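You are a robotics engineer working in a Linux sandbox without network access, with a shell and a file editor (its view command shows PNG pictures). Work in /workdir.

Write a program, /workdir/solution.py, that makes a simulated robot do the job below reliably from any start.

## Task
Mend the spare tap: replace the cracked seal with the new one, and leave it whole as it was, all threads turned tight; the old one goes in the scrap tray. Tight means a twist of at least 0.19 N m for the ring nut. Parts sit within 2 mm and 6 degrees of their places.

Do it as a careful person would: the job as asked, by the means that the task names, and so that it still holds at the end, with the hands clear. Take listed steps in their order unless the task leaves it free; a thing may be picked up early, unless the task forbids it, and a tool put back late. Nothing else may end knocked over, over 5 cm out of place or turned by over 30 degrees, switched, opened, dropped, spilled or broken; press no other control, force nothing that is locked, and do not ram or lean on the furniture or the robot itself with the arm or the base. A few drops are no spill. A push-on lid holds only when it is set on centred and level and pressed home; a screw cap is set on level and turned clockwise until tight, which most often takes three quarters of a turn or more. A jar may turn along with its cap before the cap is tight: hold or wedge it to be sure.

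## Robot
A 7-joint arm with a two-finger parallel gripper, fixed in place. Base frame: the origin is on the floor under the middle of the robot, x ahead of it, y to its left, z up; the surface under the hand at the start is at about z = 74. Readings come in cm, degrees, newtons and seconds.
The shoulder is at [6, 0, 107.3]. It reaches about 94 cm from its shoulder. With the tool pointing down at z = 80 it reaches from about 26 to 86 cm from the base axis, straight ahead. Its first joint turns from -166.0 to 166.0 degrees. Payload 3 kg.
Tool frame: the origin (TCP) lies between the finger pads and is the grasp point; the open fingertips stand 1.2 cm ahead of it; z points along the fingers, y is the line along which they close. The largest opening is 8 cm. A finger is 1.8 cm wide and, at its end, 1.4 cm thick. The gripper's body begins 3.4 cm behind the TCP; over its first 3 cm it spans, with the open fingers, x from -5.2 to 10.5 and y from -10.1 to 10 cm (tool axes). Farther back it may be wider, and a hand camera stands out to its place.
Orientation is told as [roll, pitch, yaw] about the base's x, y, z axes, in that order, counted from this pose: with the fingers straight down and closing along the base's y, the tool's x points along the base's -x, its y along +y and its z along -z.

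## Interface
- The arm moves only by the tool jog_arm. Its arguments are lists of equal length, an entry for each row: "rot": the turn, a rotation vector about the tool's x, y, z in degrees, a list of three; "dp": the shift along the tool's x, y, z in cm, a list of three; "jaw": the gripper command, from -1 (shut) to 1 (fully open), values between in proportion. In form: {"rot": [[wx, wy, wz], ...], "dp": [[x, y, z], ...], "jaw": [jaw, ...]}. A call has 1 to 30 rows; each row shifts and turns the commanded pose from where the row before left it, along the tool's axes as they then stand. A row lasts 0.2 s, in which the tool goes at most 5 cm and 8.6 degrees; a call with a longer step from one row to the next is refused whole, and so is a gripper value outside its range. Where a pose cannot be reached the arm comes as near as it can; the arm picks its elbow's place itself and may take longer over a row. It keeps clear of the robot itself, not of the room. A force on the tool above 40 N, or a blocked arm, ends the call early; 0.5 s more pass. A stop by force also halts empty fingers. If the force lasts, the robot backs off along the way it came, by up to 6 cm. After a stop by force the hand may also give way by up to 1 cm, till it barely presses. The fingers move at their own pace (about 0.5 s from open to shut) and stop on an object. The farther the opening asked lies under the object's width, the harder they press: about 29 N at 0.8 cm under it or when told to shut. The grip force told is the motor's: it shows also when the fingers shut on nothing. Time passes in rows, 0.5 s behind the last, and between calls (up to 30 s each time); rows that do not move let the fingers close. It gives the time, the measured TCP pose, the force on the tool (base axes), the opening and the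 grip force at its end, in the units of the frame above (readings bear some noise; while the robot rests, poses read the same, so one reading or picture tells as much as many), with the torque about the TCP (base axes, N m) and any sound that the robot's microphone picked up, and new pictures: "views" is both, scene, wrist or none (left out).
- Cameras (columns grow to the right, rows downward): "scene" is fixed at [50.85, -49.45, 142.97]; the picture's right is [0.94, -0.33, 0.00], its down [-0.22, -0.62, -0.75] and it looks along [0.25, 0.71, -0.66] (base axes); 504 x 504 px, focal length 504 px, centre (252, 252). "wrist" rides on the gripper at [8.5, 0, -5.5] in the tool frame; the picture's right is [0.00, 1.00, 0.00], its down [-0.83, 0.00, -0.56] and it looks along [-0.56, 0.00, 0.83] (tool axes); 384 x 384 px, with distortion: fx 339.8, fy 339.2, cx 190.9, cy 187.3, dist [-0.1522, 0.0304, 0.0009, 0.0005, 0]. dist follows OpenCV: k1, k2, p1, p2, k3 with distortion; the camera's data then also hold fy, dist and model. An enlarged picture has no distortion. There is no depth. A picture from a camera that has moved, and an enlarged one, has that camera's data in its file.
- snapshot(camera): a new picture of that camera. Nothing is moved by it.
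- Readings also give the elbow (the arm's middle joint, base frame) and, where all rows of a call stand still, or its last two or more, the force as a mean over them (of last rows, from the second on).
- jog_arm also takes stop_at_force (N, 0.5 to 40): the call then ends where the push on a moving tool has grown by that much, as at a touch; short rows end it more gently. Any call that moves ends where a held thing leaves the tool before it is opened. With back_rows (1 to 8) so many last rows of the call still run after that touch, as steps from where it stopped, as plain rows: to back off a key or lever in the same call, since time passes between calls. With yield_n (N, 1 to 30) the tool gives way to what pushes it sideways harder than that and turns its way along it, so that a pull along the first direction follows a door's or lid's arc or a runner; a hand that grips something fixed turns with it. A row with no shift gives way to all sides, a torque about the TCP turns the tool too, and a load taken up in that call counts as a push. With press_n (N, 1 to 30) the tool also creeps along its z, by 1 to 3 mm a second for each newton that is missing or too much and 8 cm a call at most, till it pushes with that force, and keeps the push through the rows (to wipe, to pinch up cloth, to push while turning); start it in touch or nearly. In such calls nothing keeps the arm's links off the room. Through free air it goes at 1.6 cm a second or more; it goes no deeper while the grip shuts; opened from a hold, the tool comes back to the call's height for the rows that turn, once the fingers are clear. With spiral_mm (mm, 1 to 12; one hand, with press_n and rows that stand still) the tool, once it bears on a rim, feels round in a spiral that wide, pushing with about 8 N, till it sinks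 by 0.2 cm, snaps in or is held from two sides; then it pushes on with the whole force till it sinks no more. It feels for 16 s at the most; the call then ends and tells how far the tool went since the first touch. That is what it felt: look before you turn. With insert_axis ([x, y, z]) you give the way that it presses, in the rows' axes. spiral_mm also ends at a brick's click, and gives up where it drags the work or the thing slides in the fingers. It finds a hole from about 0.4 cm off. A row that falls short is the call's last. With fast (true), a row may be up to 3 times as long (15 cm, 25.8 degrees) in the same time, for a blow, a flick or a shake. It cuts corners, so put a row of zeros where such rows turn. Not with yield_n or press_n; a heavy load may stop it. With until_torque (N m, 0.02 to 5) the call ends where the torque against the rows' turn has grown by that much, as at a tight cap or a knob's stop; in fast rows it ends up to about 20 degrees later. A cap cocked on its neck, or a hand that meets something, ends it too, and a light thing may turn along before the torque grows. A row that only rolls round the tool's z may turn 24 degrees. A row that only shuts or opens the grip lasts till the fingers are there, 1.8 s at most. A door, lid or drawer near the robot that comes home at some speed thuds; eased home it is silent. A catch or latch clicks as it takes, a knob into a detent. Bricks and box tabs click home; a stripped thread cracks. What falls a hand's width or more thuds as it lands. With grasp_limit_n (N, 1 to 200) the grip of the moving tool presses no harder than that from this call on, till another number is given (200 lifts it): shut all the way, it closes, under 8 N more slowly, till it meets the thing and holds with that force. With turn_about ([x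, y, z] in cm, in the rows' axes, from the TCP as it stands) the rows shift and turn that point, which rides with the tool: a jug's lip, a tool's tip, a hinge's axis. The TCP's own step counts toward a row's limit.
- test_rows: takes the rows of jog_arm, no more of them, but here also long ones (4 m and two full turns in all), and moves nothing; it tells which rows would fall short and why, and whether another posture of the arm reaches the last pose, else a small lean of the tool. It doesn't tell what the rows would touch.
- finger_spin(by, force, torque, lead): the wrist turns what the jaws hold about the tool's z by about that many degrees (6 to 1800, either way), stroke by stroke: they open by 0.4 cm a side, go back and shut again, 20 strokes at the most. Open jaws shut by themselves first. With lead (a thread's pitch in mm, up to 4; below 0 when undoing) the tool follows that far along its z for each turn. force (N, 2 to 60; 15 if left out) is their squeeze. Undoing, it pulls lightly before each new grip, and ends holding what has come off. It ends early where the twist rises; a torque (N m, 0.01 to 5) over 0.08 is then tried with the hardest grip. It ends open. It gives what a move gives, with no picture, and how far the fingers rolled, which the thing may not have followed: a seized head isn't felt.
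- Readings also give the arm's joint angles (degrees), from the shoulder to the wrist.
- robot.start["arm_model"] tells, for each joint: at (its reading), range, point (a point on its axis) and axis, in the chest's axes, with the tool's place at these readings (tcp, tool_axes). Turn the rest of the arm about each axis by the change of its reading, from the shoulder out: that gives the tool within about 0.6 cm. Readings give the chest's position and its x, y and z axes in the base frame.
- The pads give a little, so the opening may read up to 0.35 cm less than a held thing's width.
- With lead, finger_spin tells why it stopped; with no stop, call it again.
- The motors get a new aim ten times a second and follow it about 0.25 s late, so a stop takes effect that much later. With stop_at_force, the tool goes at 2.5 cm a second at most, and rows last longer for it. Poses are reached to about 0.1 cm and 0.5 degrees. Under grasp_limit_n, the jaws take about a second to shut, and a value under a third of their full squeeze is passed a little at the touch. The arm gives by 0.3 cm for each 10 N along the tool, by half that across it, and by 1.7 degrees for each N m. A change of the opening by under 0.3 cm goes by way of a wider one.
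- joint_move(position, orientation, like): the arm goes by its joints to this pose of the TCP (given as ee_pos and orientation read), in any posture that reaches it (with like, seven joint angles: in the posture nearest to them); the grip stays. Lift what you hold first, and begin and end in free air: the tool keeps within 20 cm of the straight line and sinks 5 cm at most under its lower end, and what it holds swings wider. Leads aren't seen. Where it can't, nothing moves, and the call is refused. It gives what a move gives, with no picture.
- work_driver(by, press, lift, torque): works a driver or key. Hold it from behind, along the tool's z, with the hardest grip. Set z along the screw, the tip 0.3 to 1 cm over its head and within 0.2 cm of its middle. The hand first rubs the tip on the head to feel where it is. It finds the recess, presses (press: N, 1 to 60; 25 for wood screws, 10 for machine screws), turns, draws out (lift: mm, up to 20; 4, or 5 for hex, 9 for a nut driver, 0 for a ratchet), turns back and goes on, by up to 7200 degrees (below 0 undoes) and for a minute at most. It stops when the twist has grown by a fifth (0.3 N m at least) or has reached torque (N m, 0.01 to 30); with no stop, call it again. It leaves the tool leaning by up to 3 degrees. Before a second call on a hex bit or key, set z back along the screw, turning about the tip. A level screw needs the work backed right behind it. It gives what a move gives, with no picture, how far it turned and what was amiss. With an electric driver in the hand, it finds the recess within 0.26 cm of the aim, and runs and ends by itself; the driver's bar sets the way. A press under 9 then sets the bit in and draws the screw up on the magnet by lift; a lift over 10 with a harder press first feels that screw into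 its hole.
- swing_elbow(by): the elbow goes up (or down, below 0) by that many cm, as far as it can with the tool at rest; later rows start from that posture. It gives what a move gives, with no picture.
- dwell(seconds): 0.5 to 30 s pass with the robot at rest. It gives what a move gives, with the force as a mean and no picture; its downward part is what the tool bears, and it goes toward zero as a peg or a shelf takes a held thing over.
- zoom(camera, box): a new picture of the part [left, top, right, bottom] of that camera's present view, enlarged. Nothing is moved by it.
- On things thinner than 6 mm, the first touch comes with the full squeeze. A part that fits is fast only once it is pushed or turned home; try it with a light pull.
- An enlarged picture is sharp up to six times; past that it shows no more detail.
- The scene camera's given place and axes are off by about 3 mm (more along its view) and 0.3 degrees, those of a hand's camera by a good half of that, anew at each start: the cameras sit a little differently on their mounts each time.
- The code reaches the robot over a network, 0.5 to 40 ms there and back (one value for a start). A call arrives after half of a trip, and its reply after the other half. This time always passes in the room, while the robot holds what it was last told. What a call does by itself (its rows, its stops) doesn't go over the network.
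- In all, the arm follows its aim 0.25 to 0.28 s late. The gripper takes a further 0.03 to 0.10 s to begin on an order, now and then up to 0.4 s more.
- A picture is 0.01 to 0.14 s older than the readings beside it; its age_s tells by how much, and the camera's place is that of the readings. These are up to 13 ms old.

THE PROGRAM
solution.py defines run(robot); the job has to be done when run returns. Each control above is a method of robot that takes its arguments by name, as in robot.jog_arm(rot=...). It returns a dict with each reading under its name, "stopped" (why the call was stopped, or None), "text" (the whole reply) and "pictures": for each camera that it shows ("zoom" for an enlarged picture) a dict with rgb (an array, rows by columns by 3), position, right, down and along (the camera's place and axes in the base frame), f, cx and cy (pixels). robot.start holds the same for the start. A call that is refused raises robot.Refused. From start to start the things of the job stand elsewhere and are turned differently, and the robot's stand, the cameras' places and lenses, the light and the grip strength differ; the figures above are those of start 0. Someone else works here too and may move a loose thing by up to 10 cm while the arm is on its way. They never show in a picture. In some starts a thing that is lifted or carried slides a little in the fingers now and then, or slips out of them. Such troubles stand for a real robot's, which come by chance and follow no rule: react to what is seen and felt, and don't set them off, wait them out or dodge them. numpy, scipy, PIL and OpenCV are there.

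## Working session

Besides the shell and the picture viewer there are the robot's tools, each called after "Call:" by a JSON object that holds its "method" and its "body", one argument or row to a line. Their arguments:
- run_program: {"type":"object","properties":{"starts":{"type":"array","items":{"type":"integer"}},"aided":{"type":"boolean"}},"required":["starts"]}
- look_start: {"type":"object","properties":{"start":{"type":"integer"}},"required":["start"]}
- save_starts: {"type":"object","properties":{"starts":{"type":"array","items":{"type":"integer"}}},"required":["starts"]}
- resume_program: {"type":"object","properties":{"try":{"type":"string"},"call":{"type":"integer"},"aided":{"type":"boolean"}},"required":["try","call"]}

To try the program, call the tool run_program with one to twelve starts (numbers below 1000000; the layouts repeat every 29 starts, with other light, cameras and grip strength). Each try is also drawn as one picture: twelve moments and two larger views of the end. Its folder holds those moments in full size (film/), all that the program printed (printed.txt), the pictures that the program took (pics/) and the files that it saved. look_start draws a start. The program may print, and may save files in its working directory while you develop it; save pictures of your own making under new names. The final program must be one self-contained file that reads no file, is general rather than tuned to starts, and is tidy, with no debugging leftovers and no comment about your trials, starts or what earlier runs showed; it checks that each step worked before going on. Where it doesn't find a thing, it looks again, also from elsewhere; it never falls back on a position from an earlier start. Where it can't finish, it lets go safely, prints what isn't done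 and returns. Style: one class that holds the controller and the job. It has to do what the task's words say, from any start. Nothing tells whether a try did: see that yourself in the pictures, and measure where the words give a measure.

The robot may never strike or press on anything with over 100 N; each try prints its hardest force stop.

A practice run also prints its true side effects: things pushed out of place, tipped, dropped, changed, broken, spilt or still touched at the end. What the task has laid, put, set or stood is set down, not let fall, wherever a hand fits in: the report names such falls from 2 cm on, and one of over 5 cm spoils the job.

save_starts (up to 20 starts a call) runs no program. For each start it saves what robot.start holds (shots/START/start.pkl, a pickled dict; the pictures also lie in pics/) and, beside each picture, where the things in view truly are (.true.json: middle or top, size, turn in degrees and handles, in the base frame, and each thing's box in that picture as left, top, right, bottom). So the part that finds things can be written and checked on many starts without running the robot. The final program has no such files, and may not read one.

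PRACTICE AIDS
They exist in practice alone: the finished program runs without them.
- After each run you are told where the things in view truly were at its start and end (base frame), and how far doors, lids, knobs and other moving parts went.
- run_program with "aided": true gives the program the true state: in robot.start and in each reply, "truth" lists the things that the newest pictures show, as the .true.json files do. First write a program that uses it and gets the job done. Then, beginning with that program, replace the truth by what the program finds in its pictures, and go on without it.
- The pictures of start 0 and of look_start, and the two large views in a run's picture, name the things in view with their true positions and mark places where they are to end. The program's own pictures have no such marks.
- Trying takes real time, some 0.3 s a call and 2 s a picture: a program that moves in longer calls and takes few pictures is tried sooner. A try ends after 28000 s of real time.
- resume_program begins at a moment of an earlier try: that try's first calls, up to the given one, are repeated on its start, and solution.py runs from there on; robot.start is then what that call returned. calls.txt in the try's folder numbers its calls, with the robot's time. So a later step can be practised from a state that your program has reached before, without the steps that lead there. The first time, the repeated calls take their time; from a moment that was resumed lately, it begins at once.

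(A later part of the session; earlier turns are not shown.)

Call:
{"method": "run_program", "body": {
  "starts": [3000,3001,3002,3003,3004,3005,3006,3007,3008,3009,3010,3011]
}}

```text
start 3000: the program ran to its end; ended at 699 s after 421 calls; force stops 0; side effects: none; picture: runs/062_start3000/film.png
truly, at the start (base frame, cm): tap body middle [71.4, 12.5, 82.2], turned -97.0 degrees; new seal middle [50.0, -1.1, 74.5], turned -116.0 degrees; tap spout middle [65.3, 13.3, 82.7], turned -97.0 degrees; glide ring middle [71.4, 12.5, 85.0], turned -97.0 degrees; cover ring middle [71.4, 12.5, 87.9], turned -97.0 degrees; tap lever middle [68.7, 12.8, 90.0], turned -97.0 degrees; ring nut middle [71.4, 12.5, 86.4], turned -97.0 degrees; cracked seal middle [71.4, 12.5, 79.0], turned -97.0 degrees; scrap top [68.2, -9.1, 74.4], turned -118.0 degrees
truly, at the end (base frame, cm): tap spout middle [49.9, -21.6, 77.2], turned -14.0 degrees; glide ring middle [51.5, -15.6, 79.5], turned -15.0 degrees; cover ring middle [51.4, 24.6, 74.7], turned -77.0 degrees; tap lever middle [62.7, 30.8, 75.4], turned -97.0 degrees; ring nut middle [49.4, 36.5, 74.8], turned 142.0 degrees; cracked seal middle [67.9, -8.6, 74.9], turned -102.0 degrees; scrap top [68.2, -9.2, 74.4], turned -118.0 degrees; soap bottle middle [60.0, -39.0, 79.4], turned -90.0 degrees; pump collar middle [51.0, -42.0, 75.4], turned -90.0 degrees; scrap tray middle [68.2, -9.2, 75.2], turned -118.0 degrees; neck seal middle [59.0, -50.0, 74.4], turned -90.0 degrees; sponge fin middle [67.2, -50.5, 79.9], turned -90.0 degrees; parts rack middle [71.0, -48.0, 77.0], turned -90.0 degrees
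Trying to put back the spout: the spout left the fingers
Trying to put back the spout: the arm cannot reach its place
Trying to put back the spout: the arm cannot reach its place
Trying to put back the spout: the arm cannot reach its place
Trying to put back the spout: the arm cannot reach its place
Not done: put back the spout; put back the nut; put back the cover; put back the lever; see that the spout points to the front

start 3001: the program ran to its end; ended at 676 s after 460 calls; force stops 0; side effects: none; picture: runs/062_start3001/film.png
truly, at the start (base frame, cm): tap body middle [59.8, 30.8, 82.2], turned -48.0 degrees; new seal middle [49.1, 10.1, 74.5], turned 102.0 degrees; tap spout middle [55.1, 26.6, 82.7], turned -48.0 degrees; glide ring middle [59.7, 30.7, 85.0], turned -48.0 degrees; cover ring middle [59.8, 30.8, 87.9], turned -48.0 degrees; tap lever middle [57.7, 28.9, 90.0], turned -48.0 degrees; ring nut middle [59.8, 30.8, 86.4], turned -48.0 degrees; cracked seal middle [59.8, 30.8, 79.0], turned -48.0 degrees; scrap top [62.5, 1.7, 74.4], turned -72.0 degrees; scrap tray middle [62.5, 1.7, 75.2], turned -72.0 degrees; soap bottle middle [55.0, -29.0, 79.4], turned -90.0 degrees
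truly, at the end (base frame, cm): tap body middle [59.8, 30.8, 82.2], turned -48.0 degrees; new seal middle [59.8, 30.8, 79.0], turned -48.0 degrees; tap spout middle [55.2, 26.7, 82.7], turned -49.0 degrees; glide ring middle [59.8, 30.8, 85.0], turned -49.0 degrees; cover ring middle [59.8, 30.8, 87.9], turned -47.0 degrees; tap lever middle [57.7, 28.9, 90.0], turned -48.0 degrees; ring nut middle [59.8, 30.8, 86.4], turned -49.0 degrees; cracked seal middle [61.8, 2.2, 74.9], turned -46.0 degrees; scrap top [62.5, 1.7, 74.4], turned -72.0 degrees; scrap tray middle [62.5, 1.7, 75.2], turned -72.0 degrees; leaflet middle [82.7, 7.4, 87.3], turned -93.0 degrees
The tap is whole again with its new seal, and the old seal lies in the tray.

start 3002: the program ran to its end; ended at 574 s after 362 calls; force stops 0; side effects: none; picture: runs/062_start3002/film.png
truly, at the start (base frame, cm): tap body middle [56.5, 54.7, 82.2], turned -56.0 degrees; new seal middle [52.5, 30.8, 74.5], turned 140.0 degrees; tap spout middle [51.4, 51.2, 82.7], turned -56.0 degrees; glide ring middle [56.4, 54.6, 85.0], turned -56.0 degrees; cover ring middle [56.5, 54.7, 87.9], turned -56.0 degrees; tap lever middle [54.2, 53.1, 90.0], turned -56.0 degrees; ring nut middle [56.5, 54.7, 86.4], turned -56.0 degrees; cracked seal middle [56.5, 54.7, 79.0], turned -56.0 degrees; scrap top [64.7, 36.2, 74.4], turned -89.0 degrees; soap bottle middle [50.0, 11.0, 79.4], turned -90.0 degrees; pump collar middle [41.0, 8.0, 75.4], turned -90.0 degrees; pump head middle [41.1, -1.5, 75.1], turned -90.0 degrees; sponge fin middle [57.2, -0.5, 79.9], turned -90.0 degrees; pump barrel middle [64.0, -0.5, 81.4], turned -90.0 degrees; neck seal middle [49.0, 0.0, 74.4], turned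 -90.0 degrees; pump spring middle [58.0, 4.7, 76.7], turned -90.0 degrees
truly, at the end (base frame, cm): tap body middle [56.5, 54.7, 82.2], turned -56.0 degrees; new seal middle [56.5, 54.6, 79.0], turned 171.0 degrees; tap spout middle [77.2, 17.1, 77.2], turned -59.0 degrees; glide ring middle [82.7, 19.6, 79.5], turned -57.0 degrees; cover ring middle [40.6, 36.8, 74.7], turned -116.0 degrees; tap lever middle [66.2, 19.2, 75.4], turned -56.0 degrees; ring nut middle [40.5, 62.6, 74.8], turned 152.0 degrees; cracked seal middle [64.3, 36.4, 74.9], turned -70.0 degrees; scrap top [64.8, 36.2, 74.4], turned -89.0 degrees; pump barrel middle [64.0, -0.5, 81.4], turned -90.0 degrees; pump piston middle [64.0, 4.7, 77.5], turned -90.0 degrees; pump spring middle [58.0, 4.7, 76.7], turned -90.0 degrees; parts rack middle [61.0, 2.0, 77.0], turned -90.0 degrees; sponge fin middle [57.2, -0.5, 79.9], turned -90.0 degrees; scrap tray middle [64.8, 36.2, 75.2], turned -89.0 degrees; soap bottle middle [50.0, 11.0, 79.4], turned -90.0 degrees
Trying to put back the spout: the spout left the fingers
Trying to put back the spout: there is no room to lay the spout down
Trying to put back the spout: there is no room to lay the spout down
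Trying to put back the spout: there is no room to lay the spout down
Trying to put back the spout: there is no room to lay the spout down
Not done: put back the spout; put back the nut; put back the cover; put back the lever; see that the spout points to the front

start 3003: the program ran to its end; ended at 607 s after 402 calls; force stops 0; side effects: none; picture: runs/062_start3003/film.png
truly, at the start (base frame, cm): tap body middle [62.5, 17.0, 82.2], turned -140.0 degrees; new seal middle [56.8, 1.8, 74.5], turned 100.0 degrees; tap spout middle [58.5, 21.8, 82.7], turned -140.0 degrees; glide ring middle [62.4, 17.1, 85.0], turned -140.0 degrees; cover ring middle [62.5, 17.0, 87.9], turned -140.0 degrees; tap lever middle [60.7, 19.2, 90.0], turned -140.0 degrees; ring nut middle [62.5, 17.0, 86.4], turned -140.0 degrees; cracked seal middle [62.5, 17.0, 79.0], turned -140.0 degrees; scrap top [67.8, -9.9, 74.4], turned -90.0 degrees; scrap tray middle [67.8, -9.9, 75.2], turned -90.0 degrees; soap bottle middle [60.0, -29.0, 79.4], turned -90.0 degrees
truly, at the end (base frame, cm): tap body middle [62.5, 17.0, 82.2], turned -141.0 degrees; new seal middle [62.5, 16.9, 79.0], turned -3.0 degrees; tap spout middle [58.6, 21.7, 82.7], turned -141.0 degrees; glide ring middle [62.5, 16.9, 85.0], turned -142.0 degrees; cover ring middle [62.5, 17.0, 87.9], turned -140.0 degrees; tap lever middle [60.7, 19.2, 90.0], turned -141.0 degrees; ring nut middle [62.5, 17.0, 86.4], turned 117.0 degrees; cracked seal middle [68.6, -10.3, 74.9], turned -162.0 degrees; scrap top [68.2, -9.7, 74.4], turned -90.0 degrees; leaflet middle [93.0, 18.6, 87.3], turned -106.0 degrees; scrap tray middle [68.2, -9.7, 75.2], turned -90.0 degrees
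The tap is whole again with its new seal, and the old seal lies in the tray.

start 3004: the program ran to its end; ended at 236 s after 105 calls; force stops 0; side effects: none; picture: runs/062_start3004/film.png
truly, at the start (base frame, cm): tap body middle [76.2, 13.5, 82.2], turned -75.0 degrees; new seal middle [54.6, 12.1, 74.5], turned 113.0 degrees; tap spout middle [70.1, 12.0, 82.7], turned -75.0 degrees; glide ring middle [76.1, 13.5, 85.0], turned -75.0 degrees; cover ring middle [76.2, 13.5, 87.9], turned -75.0 degrees; tap lever middle [73.5, 12.8, 90.0], turned -75.0 degrees; ring nut middle [76.2, 13.5, 86.4], turned -75.0 degrees; cracked seal middle [76.2, 13.5, 79.0], turned -75.0 degrees; scrap top [70.8, -8.0, 74.4], turned -74.0 degrees; scrap tray middle [70.8, -8.0, 75.2], turned -74.0 degrees; soap bottle middle [65.0, -29.0, 79.4], turned -90.0 degrees
truly, at the end (base frame, cm): tap body middle [76.2, 13.5, 82.2], turned -75.0 degrees; new seal middle [54.6, 12.1, 74.5], turned 113.0 degrees; tap spout middle [70.1, 12.0, 82.7], turned -75.0 degrees; glide ring middle [76.1, 13.5, 85.0], turned -75.0 degrees; cover ring middle [76.2, 13.5, 87.9], turned -75.0 degrees; tap lever middle [78.6, 53.2, 75.4], turned -53.0 degrees; ring nut middle [76.2, 13.5, 86.4], turned -75.0 degrees; cracked seal middle [76.2, 13.5, 79.0], turned -75.0 degrees; scrap top [70.8, -8.0, 74.4], turned -74.0 degrees; leaflet middle [100.0, 14.6, 87.3], turned -94.0 degrees; scrap tray middle [70.8, -8.0, 75.2], turned -74.0 degrees
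Trying to take off the lever: the lever left the fingers
Trying to take off the lever: the lever lies out of reach
Trying to take off the lever: the lever lies out of reach
Trying to take off the lever: the lever lies out of reach
Trying to take off the lever: the lever lies out of reach
Not done: take off the lever; take off the cover; take off the nut; take off the spout; put the old seal in the tray; fit the new seal; put back the spout; put back the nut; put back the cover; put back the lever; see that the spout points to the front

start 3005: the program ran to its end; ended at 603 s after 386 calls; force stops 0; side effects: none; picture: runs/062_start3005/film.png
truly, at the start (base frame, cm): tap body middle [68.8, 23.8, 82.2], turned -146.0 degrees; new seal middle [62.0, 9.3, 74.5], turned -102.0 degrees; tap spout middle [65.3, 28.9, 82.7], turned -146.0 degrees; glide ring middle [68.8, 23.8, 85.0], turned -146.0 degrees; cover ring middle [68.8, 23.8, 87.9], turned -146.0 degrees; tap lever middle [67.2, 26.1, 90.0], turned -146.0 degrees; ring nut middle [68.8, 23.8, 86.4], turned -146.0 degrees; cracked seal middle [68.8, 23.8, 79.0], turned -146.0 degrees; scrap top [77.6, 3.9, 74.4], turned -102.0 degrees
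truly, at the end (base frame, cm): tap body middle [68.8, 23.8, 82.2], turned -146.0 degrees; new seal middle [68.8, 23.7, 79.0], turned 175.0 degrees; tap spout middle [65.4, 28.8, 82.7], turned -146.0 degrees; glide ring middle [68.8, 23.7, 85.0], turned -147.0 degrees; cover ring middle [68.8, 23.8, 87.9], turned -146.0 degrees; tap lever middle [67.2, 26.0, 90.0], turned -146.0 degrees; ring nut middle [68.8, 23.8, 86.4], turned -125.0 degrees; cracked seal middle [77.1, 4.5, 74.9], turned -147.0 degrees; scrap top [77.6, 3.9, 74.4], turned -102.0 degrees; scrap tray middle [77.6, 3.9, 75.2], turned -102.0 degrees
The tap is whole again with its new seal, and the old seal lies in the tray.

start 3006: the program ran to its end; ended at 589 s after 399 calls; force stops 0; side effects: none; picture: runs/062_start3006/film.png
truly, at the start (base frame, cm): tap body middle [72.3, 11.5, 82.2], turned -101.0 degrees; new seal middle [57.8, -0.7, 74.5], turned -98.0 degrees; tap spout middle [66.2, 12.7, 82.7], turned -101.0 degrees; glide ring middle [72.3, 11.5, 85.0], turned -101.0 degrees; cover ring middle [72.3, 11.5, 87.9], turned -101.0 degrees; tap lever middle [69.6, 12.1, 90.0], turned -101.0 degrees; ring nut middle [72.3, 11.5, 86.4], turned -101.0 degrees; cracked seal middle [72.3, 11.5, 79.0], turned -101.0 degrees; soap bottle middle [60.0, -29.0, 79.4], turned -90.0 degrees; pump collar middle [51.0, -32.0, 75.4], turned -90.0 degrees; pump head middle [51.1, -41.5, 75.1], turned -90.0 degrees; sponge fin middle [67.2, -40.5, 79.9], turned -90.0 degrees; neck seal middle [59.0, -40.0, 74.4], turned -90.0 degrees; pump spring middle [68.0, -35.3, 76.7], turned -90.0 degrees
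truly, at the end (base frame, cm): tap body middle [72.3, 11.5, 82.2], turned -102.0 degrees; new seal middle [72.4, 11.5, 79.0], turned 141.0 degrees; tap spout middle [66.3, 12.9, 82.7], turned -103.0 degrees; glide ring middle [72.4, 11.5, 85.0], turned -104.0 degrees; cover ring middle [72.3, 11.5, 87.9], turned -95.0 degrees; tap lever middle [69.6, 12.1, 90.0], turned -102.0 degrees; ring nut middle [72.3, 11.5, 86.4], turned -123.0 degrees; cracked seal middle [54.1, 12.1, 74.9], turned -81.0 degrees; scrap top [54.7, 11.6, 74.4], turned 173.0 degrees; scrap tray middle [54.7, 11.6, 75.2], turned 173.0 degrees; leaflet middle [96.4, 7.3, 87.3], turned -90.0 degrees
The tap is whole again with its new seal, and the old seal lies in the tray.

start 3007: the program ran to its end; ended at 627 s after 435 calls; force stops 0; side effects: none; picture: runs/062_start3007/film.png
truly, at the start (base frame, cm): tap body middle [65.6, 18.9, 82.2], turned -86.0 degrees; new seal middle [59.5, -15.7, 74.5], turned -16.0 degrees; tap spout middle [59.4, 18.5, 82.7], turned -86.0 degrees; glide ring middle [65.5, 18.9, 85.0], turned -86.0 degrees; cover ring middle [65.6, 18.9, 87.9], turned -86.0 degrees; tap lever middle [62.8, 18.7, 90.0], turned -86.0 degrees; ring nut middle [65.6, 18.9, 86.4], turned -86.0 degrees; cracked seal middle [65.6, 18.9, 79.0], turned -86.0 degrees; scrap top [66.3, -2.0, 74.4], turned 83.0 degrees; scrap tray middle [66.3, -2.0, 75.2], turned 83.0 degrees
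truly, at the end (base frame, cm): tap body middle [65.6, 18.9, 82.2], turned -87.0 degrees; new seal middle [65.6, 18.9, 79.0], turned 4.0 degrees; tap spout middle [59.5, 18.6, 82.7], turned -88.0 degrees; glide ring middle [65.7, 18.8, 85.0], turned -88.0 degrees; cover ring middle [65.6, 18.9, 87.9], turned -85.0 degrees; tap lever middle [62.8, 18.7, 90.0], turned -87.0 degrees; ring nut middle [65.6, 18.9, 86.4], turned -122.0 degrees; cracked seal middle [66.1, -1.5, 74.9], turned -90.0 degrees; scrap top [66.3, -2.0, 74.4], turned 84.0 degrees; scrap tray middle [66.3, -2.0, 75.2], turned 84.0 degrees; leaflet middle [94.7, 16.5, 87.3], turned -88.0 degrees
The tap is whole again with its new seal, and the old seal lies in the tray.

start 3008: the program ran to its end; ended at 583 s after 374 calls; force stops 0; side effects: none; picture: runs/062_start3008/film.png
truly, at the start (base frame, cm): tap body middle [77.6, -2.5, 82.2], turned -89.0 degrees; new seal middle [65.7, 7.3, 74.5], turned 8.0 degrees; tap spout middle [71.4, -2.6, 82.7], turned -89.0 degrees; glide ring middle [77.6, -2.5, 85.0], turned -89.0 degrees; cover ring middle [77.6, -2.5, 87.9], turned -89.0 degrees; tap lever middle [74.9, -2.5, 90.0], turned -89.0 degrees; ring nut middle [77.6, -2.5, 86.4], turned -89.0 degrees; cracked seal middle [77.6, -2.5, 79.0], turned -89.0 degrees; scrap top [63.1, -27.4, 74.4], turned 135.0 degrees; scrap tray middle [63.1, -27.4, 75.2], turned 135.0 degrees; pump collar middle [56.0, -47.0, 75.4], turned -90.0 degrees; soap bottle middle [65.0, -44.0, 79.4], turned -90.0 degrees
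truly, at the end (base frame, cm): tap body middle [77.7, -2.5, 82.2], turned -89.0 degrees; new seal middle [77.7, -2.5, 79.0], turned -5.0 degrees; tap spout middle [71.5, -2.6, 82.7], turned -89.0 degrees; glide ring middle [77.7, -2.5, 85.0], turned -89.0 degrees; cover ring middle [77.7, -2.5, 87.9], turned -89.0 degrees; tap lever middle [74.9, -2.5, 90.0], turned -89.0 degrees; ring nut middle [77.7, -2.5, 86.4], turned -149.0 degrees; cracked seal middle [62.9, -26.7, 74.9], turned -97.0 degrees; scrap top [63.1, -27.4, 74.4], turned 135.0 degrees; leaflet middle [97.5, 2.2, 87.3], turned -94.0 degrees; scrap tray middle [63.1, -27.4, 75.2], turned 135.0 degrees
The tap is whole again with its new seal, and the old seal lies in the tray.

start 3009: the program ran to its end; ended at 603 s after 403 calls; force stops 0; side effects: none; picture: runs/062_start3009/film.png
truly, at the start (base frame, cm): tap body middle [69.6, 19.4, 82.2], turned -89.0 degrees; new seal middle [57.7, -12.9, 74.5], turned -78.0 degrees; tap spout middle [63.4, 19.3, 82.7], turned -89.0 degrees; glide ring middle [69.5, 19.4, 85.0], turned -89.0 degrees; cover ring middle [69.6, 19.4, 87.9], turned -89.0 degrees; tap lever middle [66.8, 19.3, 90.0], turned -89.0 degrees; ring nut middle [69.6, 19.4, 86.4], turned -89.0 degrees; cracked seal middle [69.6, 19.4, 79.0], turned -89.0 degrees; scrap top [67.6, -0.7, 74.4], turned -5.0 degrees; scrap tray middle [67.6, -0.7, 75.2], turned -5.0 degrees; soap bottle middle [60.0, -34.0, 79.4], turned -90.0 degrees
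truly, at the end (base frame, cm): tap body middle [69.6, 19.4, 82.2], turned -89.0 degrees; new seal middle [69.6, 19.3, 79.0], turned -134.0 degrees; tap spout middle [63.5, 19.3, 82.7], turned -90.0 degrees; glide ring middle [69.7, 19.3, 85.0], turned -90.0 degrees; cover ring middle [69.6, 19.4, 87.9], turned -89.0 degrees; tap lever middle [66.8, 19.3, 90.0], turned -89.0 degrees; ring nut middle [69.6, 19.4, 86.4], turned 136.0 degrees; cracked seal middle [67.1, 0.0, 74.9], turned -106.0 degrees; scrap top [67.7, -0.7, 74.4], turned -5.0 degrees; scrap tray middle [67.7, -0.7, 75.2], turned -5.0 degrees; leaflet middle [94.6, 14.4, 87.3], turned -88.0 degrees
The tap is whole again with its new seal, and the old seal lies in the tray.

start 3010: the program ran to its end; ended at 626 s after 415 calls; force stops 0; side effects: none; picture: runs/062_start3010/film.png
truly, at the start (base frame, cm): tap body middle [38.8, 57.0, 82.2], turned -63.0 degrees; new seal middle [56.6, 32.9, 74.5], turned 91.0 degrees; tap spout middle [33.3, 54.1, 82.7], turned -63.0 degrees; glide ring middle [38.7, 57.0, 85.0], turned -63.0 degrees; cover ring middle [38.8, 57.0, 87.9], turned -63.0 degrees; tap lever middle [36.3, 55.7, 90.0], turned -63.0 degrees; ring nut middle [38.8, 57.0, 86.4], turned -63.0 degrees; cracked seal middle [38.8, 57.0, 79.0], turned -63.0 degrees; scrap top [60.2, 51.1, 74.4], turned -62.0 degrees
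truly, at the end (base frame, cm): tap body middle [38.8, 57.0, 82.2], turned -63.0 degrees; new seal middle [38.8, 57.0, 79.0], turned 67.0 degrees; tap spout middle [33.3, 54.2, 82.7], turned -63.0 degrees; glide ring middle [38.9, 57.0, 85.0], turned -64.0 degrees; cover ring middle [38.8, 57.0, 87.9], turned -63.0 degrees; tap lever middle [36.3, 55.7, 90.0], turned -63.0 degrees; ring nut middle [38.8, 57.0, 86.4], turned -56.0 degrees; cracked seal middle [59.4, 51.0, 74.9], turned -60.0 degrees; scrap top [60.2, 51.1, 74.4], turned -62.0 degrees; scrap tray middle [60.2, 51.1, 75.2], turned -62.0 degrees
Trying to fit the new seal: the fingers shut to 0.0 cm instead of on the new seal
The tap is whole again with its new seal, and the old seal lies in the tray.

start 3011: the program ran to its end; ended at 656 s after 436 calls; force stops 0; side effects: none; picture: runs/062_start3011/film.png
truly, at the start (base frame, cm): tap body middle [63.4, 22.2, 82.2], turned -174.0 degrees; new seal middle [59.0, -11.7, 74.5], turned -4.0 degrees; tap spout middle [62.7, 28.4, 82.7], turned -174.0 degrees; glide ring middle [63.3, 22.3, 85.0], turned -174.0 degrees; cover ring middle [63.4, 22.2, 87.9], turned -174.0 degrees; tap lever middle [63.1, 25.0, 90.0], turned -174.0 degrees; ring nut middle [63.4, 22.2, 86.4], turned -174.0 degrees; cracked seal middle [63.4, 22.2, 79.0], turned -174.0 degrees; scrap top [70.2, 0.2, 74.4], turned -97.0 degrees; scrap tray middle [70.2, 0.2, 75.2], turned -97.0 degrees
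truly, at the end (base frame, cm): tap body middle [63.4, 22.2, 82.2], turned -174.0 degrees; new seal middle [63.4, 22.1, 79.0], turned 25.0 degrees; tap spout middle [62.9, 28.3, 82.7], turned -176.0 degrees; glide ring middle [63.3, 22.1, 85.0], turned -176.0 degrees; cover ring middle [63.3, 22.2, 87.9], turned -172.0 degrees; tap lever middle [63.1, 25.0, 90.0], turned -174.0 degrees; ring nut middle [63.4, 22.2, 86.4], turned -157.0 degrees; cracked seal middle [69.8, 0.6, 74.9], turned -166.0 degrees; scrap top [70.2, 0.2, 74.4], turned -97.0 degrees; scrap tray middle [70.2, 0.2, 75.2], turned -97.0 degrees
Trying to put back the cover: the fingers shut to 0.0 cm instead of on the cover
The tap is whole again with its new seal, and the old seal lies in the tray.
```

```bash
cd /workdir; cat rl.sh lg.sh res.sh; cat src/dev.py | head -70; ls runs/062_start3000
```

```text
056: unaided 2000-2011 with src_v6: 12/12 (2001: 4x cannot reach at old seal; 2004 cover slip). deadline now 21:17
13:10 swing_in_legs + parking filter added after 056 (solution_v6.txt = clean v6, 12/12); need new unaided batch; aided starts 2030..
#!/bin/bash
# rl.sh run from [n] : recovery log
awk -v a=$2 '$1>=a' runs/$1/log.txt | grep -v -e ' fit o' -e '!! take_off' -e '!! put_on' -e clear_hand -e inspect_tap -e turn_nut -e parking_place -e release -e measure_hold -e ' hunt ' -e 'changed by as much' -e seen_on_tap -e give_way -e nut_is -e ' grasp ' | sed -E 's/  +/ /g; s/\[[0-9.]+s\]//' | cut -c1-175 | head -n ${3:-60}
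#!/bin/bash
# lg.sh run from to
awk -v a=$2 -v b=$3 '$1>=a && $1<=b' runs/$1/log.txt | grep -v -e turn_nut -e settle | cut -c1-${4:-190}
#!/bin/bash
# res.sh statefile [LAST] [extra]
cd /workdir; echo "RESUME='/workdir/runs/$1'; LAST=${2:-99}; VERBOSE=${V:-False}" > tmp/x.py; [ -n "$3" ] && cat $3 >> tmp/x.py; ./build.sh dev tmp/x.py


# ================= dev instrumentation (never part of the final file)
import pickle as _pk, time as _tm
from PIL import Image as _Im
np.set_printoptions(precision=2, suppress=True, linewidth=200)
_S = dict(n=0, me=None, log=open('log.txt', 'w'), depth=0)
def L(*a):
    me = _S['me']
    print('%6.1f' % (me.reply['time_s'] if me else 0), ' ' * _S['depth'], *a, file=_S['log'], flush=True)
_fit = fit_outline
def fit_outline(views, edges, pose, frame, spread):
    out, share = _fit(views, edges, pose, frame, spread)
    if edges is DOT: return out, share
    v = views[0]; _S['k'] = _S.get('k', 0) + 1
    im = cv2.resize(v['rgb'], None, fx=1.5, fy=1.5, interpolation=cv2.INTER_CUBIC); px, n, sh = outline_pixels(v, edges, out)
    for u in px[sh]: cv2.circle(im, tuple(((u + .5) * 1.5 - .5).round().astype(int).tolist()), 1, (255, 255, 0), -1)
    _Im.fromarray(im).save('o%03d.jpg' % _S['k'], quality=88)
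    L('fit o%03d v%s' % (_S['k'], v.get('id')), len(edges), out[0], 'az %.1f lean %.1f share %.2f' % (azimuth_of(out[1][:, 0]), lean_of(out[1]), share))
    return out, share
_pol = polish
def polish(views, edges, pose, spread):
    score, out = _pol(views, edges, pose, spread)
    _S.setdefault('pol', []).append('%.2f/%.0f' % (score, lean_of(out[1])))
    return score, out
_bm = best_match
def best_match(name, views, *a):
    _S['pol'] = []; out = _bm(name, views, *a)
    if out:
        for v in views:
            _S['k'] = _S.get('k', 0) + 1
            im = cv2.resize(v['rgb'], None, fx=1.5, fy=1.5, interpolation=cv2.INTER_CUBIC); px, n, sh = outline_pixels(v, SHAPES[name], out)
            for u in px[sh]: cv2.circle(im, tuple(((u + .5) * 1.5 - .5).round().astype(int).tolist()), 1, (255, 255, 0), -1)
            _Im.fromarray(im).save('o%03d.jpg' % _S['k'], quality=88)
    L('match', name, [v.get('id') for v in views], ' '.join(_S['pol']), 'o%03d' % _S['k'] if out else '')
    return out
NAMES = {'lever': 'tap lever', 'cover': 'cover ring', 'nut': 'ring nut', 'spout': 'tap spout', 'glide ring': 'glide ring', 'old seal': 'cracked seal', 'new seal': 'new seal', 'body': 'tap body', 'tray': 'scrap'}
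class Counter:
    def __init__(s, r): s._r = r; s.n = 0; s.start = r.start; s.Refused = r.Refused
    def __getattr__(s, k):
        f = getattr(s._r, k)
        def g(**a):
            s.n += 1; return f(**a)
        return g
RESUME = None   # (state file) written at the start of each step
LAST = 99; VERBOSE = False; PATCH = lambda s: None
class Dev(TapMender):
    def __init__(s, robot):
        s.truth = {}; s.first = 0
        if RESUME:
            d = _pk.load(open(RESUME, 'rb')); new = robot.start; robot = Counter(robot); robot.start = d.pop('start'); robot.n = d.pop('ncall')
            super().__init__(robot); _S['me'] = s; s.__dict__.update(d); s.read(new if 'ee_pos' in new else s.reply); PATCH(s)
        else:
            super().__init__(Counter(robot)); _S['me'] = s
    def steps(s):
        def w(i, f):
            done = []
            def g():
                if not done:
                    done.append(1); _S['i'] = i; s.save(i)
                f()
            return g
        return [(t, w(i, f)) for i, (t, f) in enumerate(super().steps())][s.first:LAST + 1]
    def save(s, i):
        d = {k: v for k, v in s.__dict__.items() if k not in ('robot', 'calibration')}; d.update(first=i, ncall=s.robot.n, start=s.robot.start)
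        _pk.dump(d, open('st%02d_%d.pkl' % (i, s.robot.n), 'wb'))
    def read(s, reply):
        new = reply is not getattr(s, 'reply', None)
        super().read(reply)
        t = reply.get('truth')
calls.txt
film
film.png
pics
printed.txt
solution.py
```

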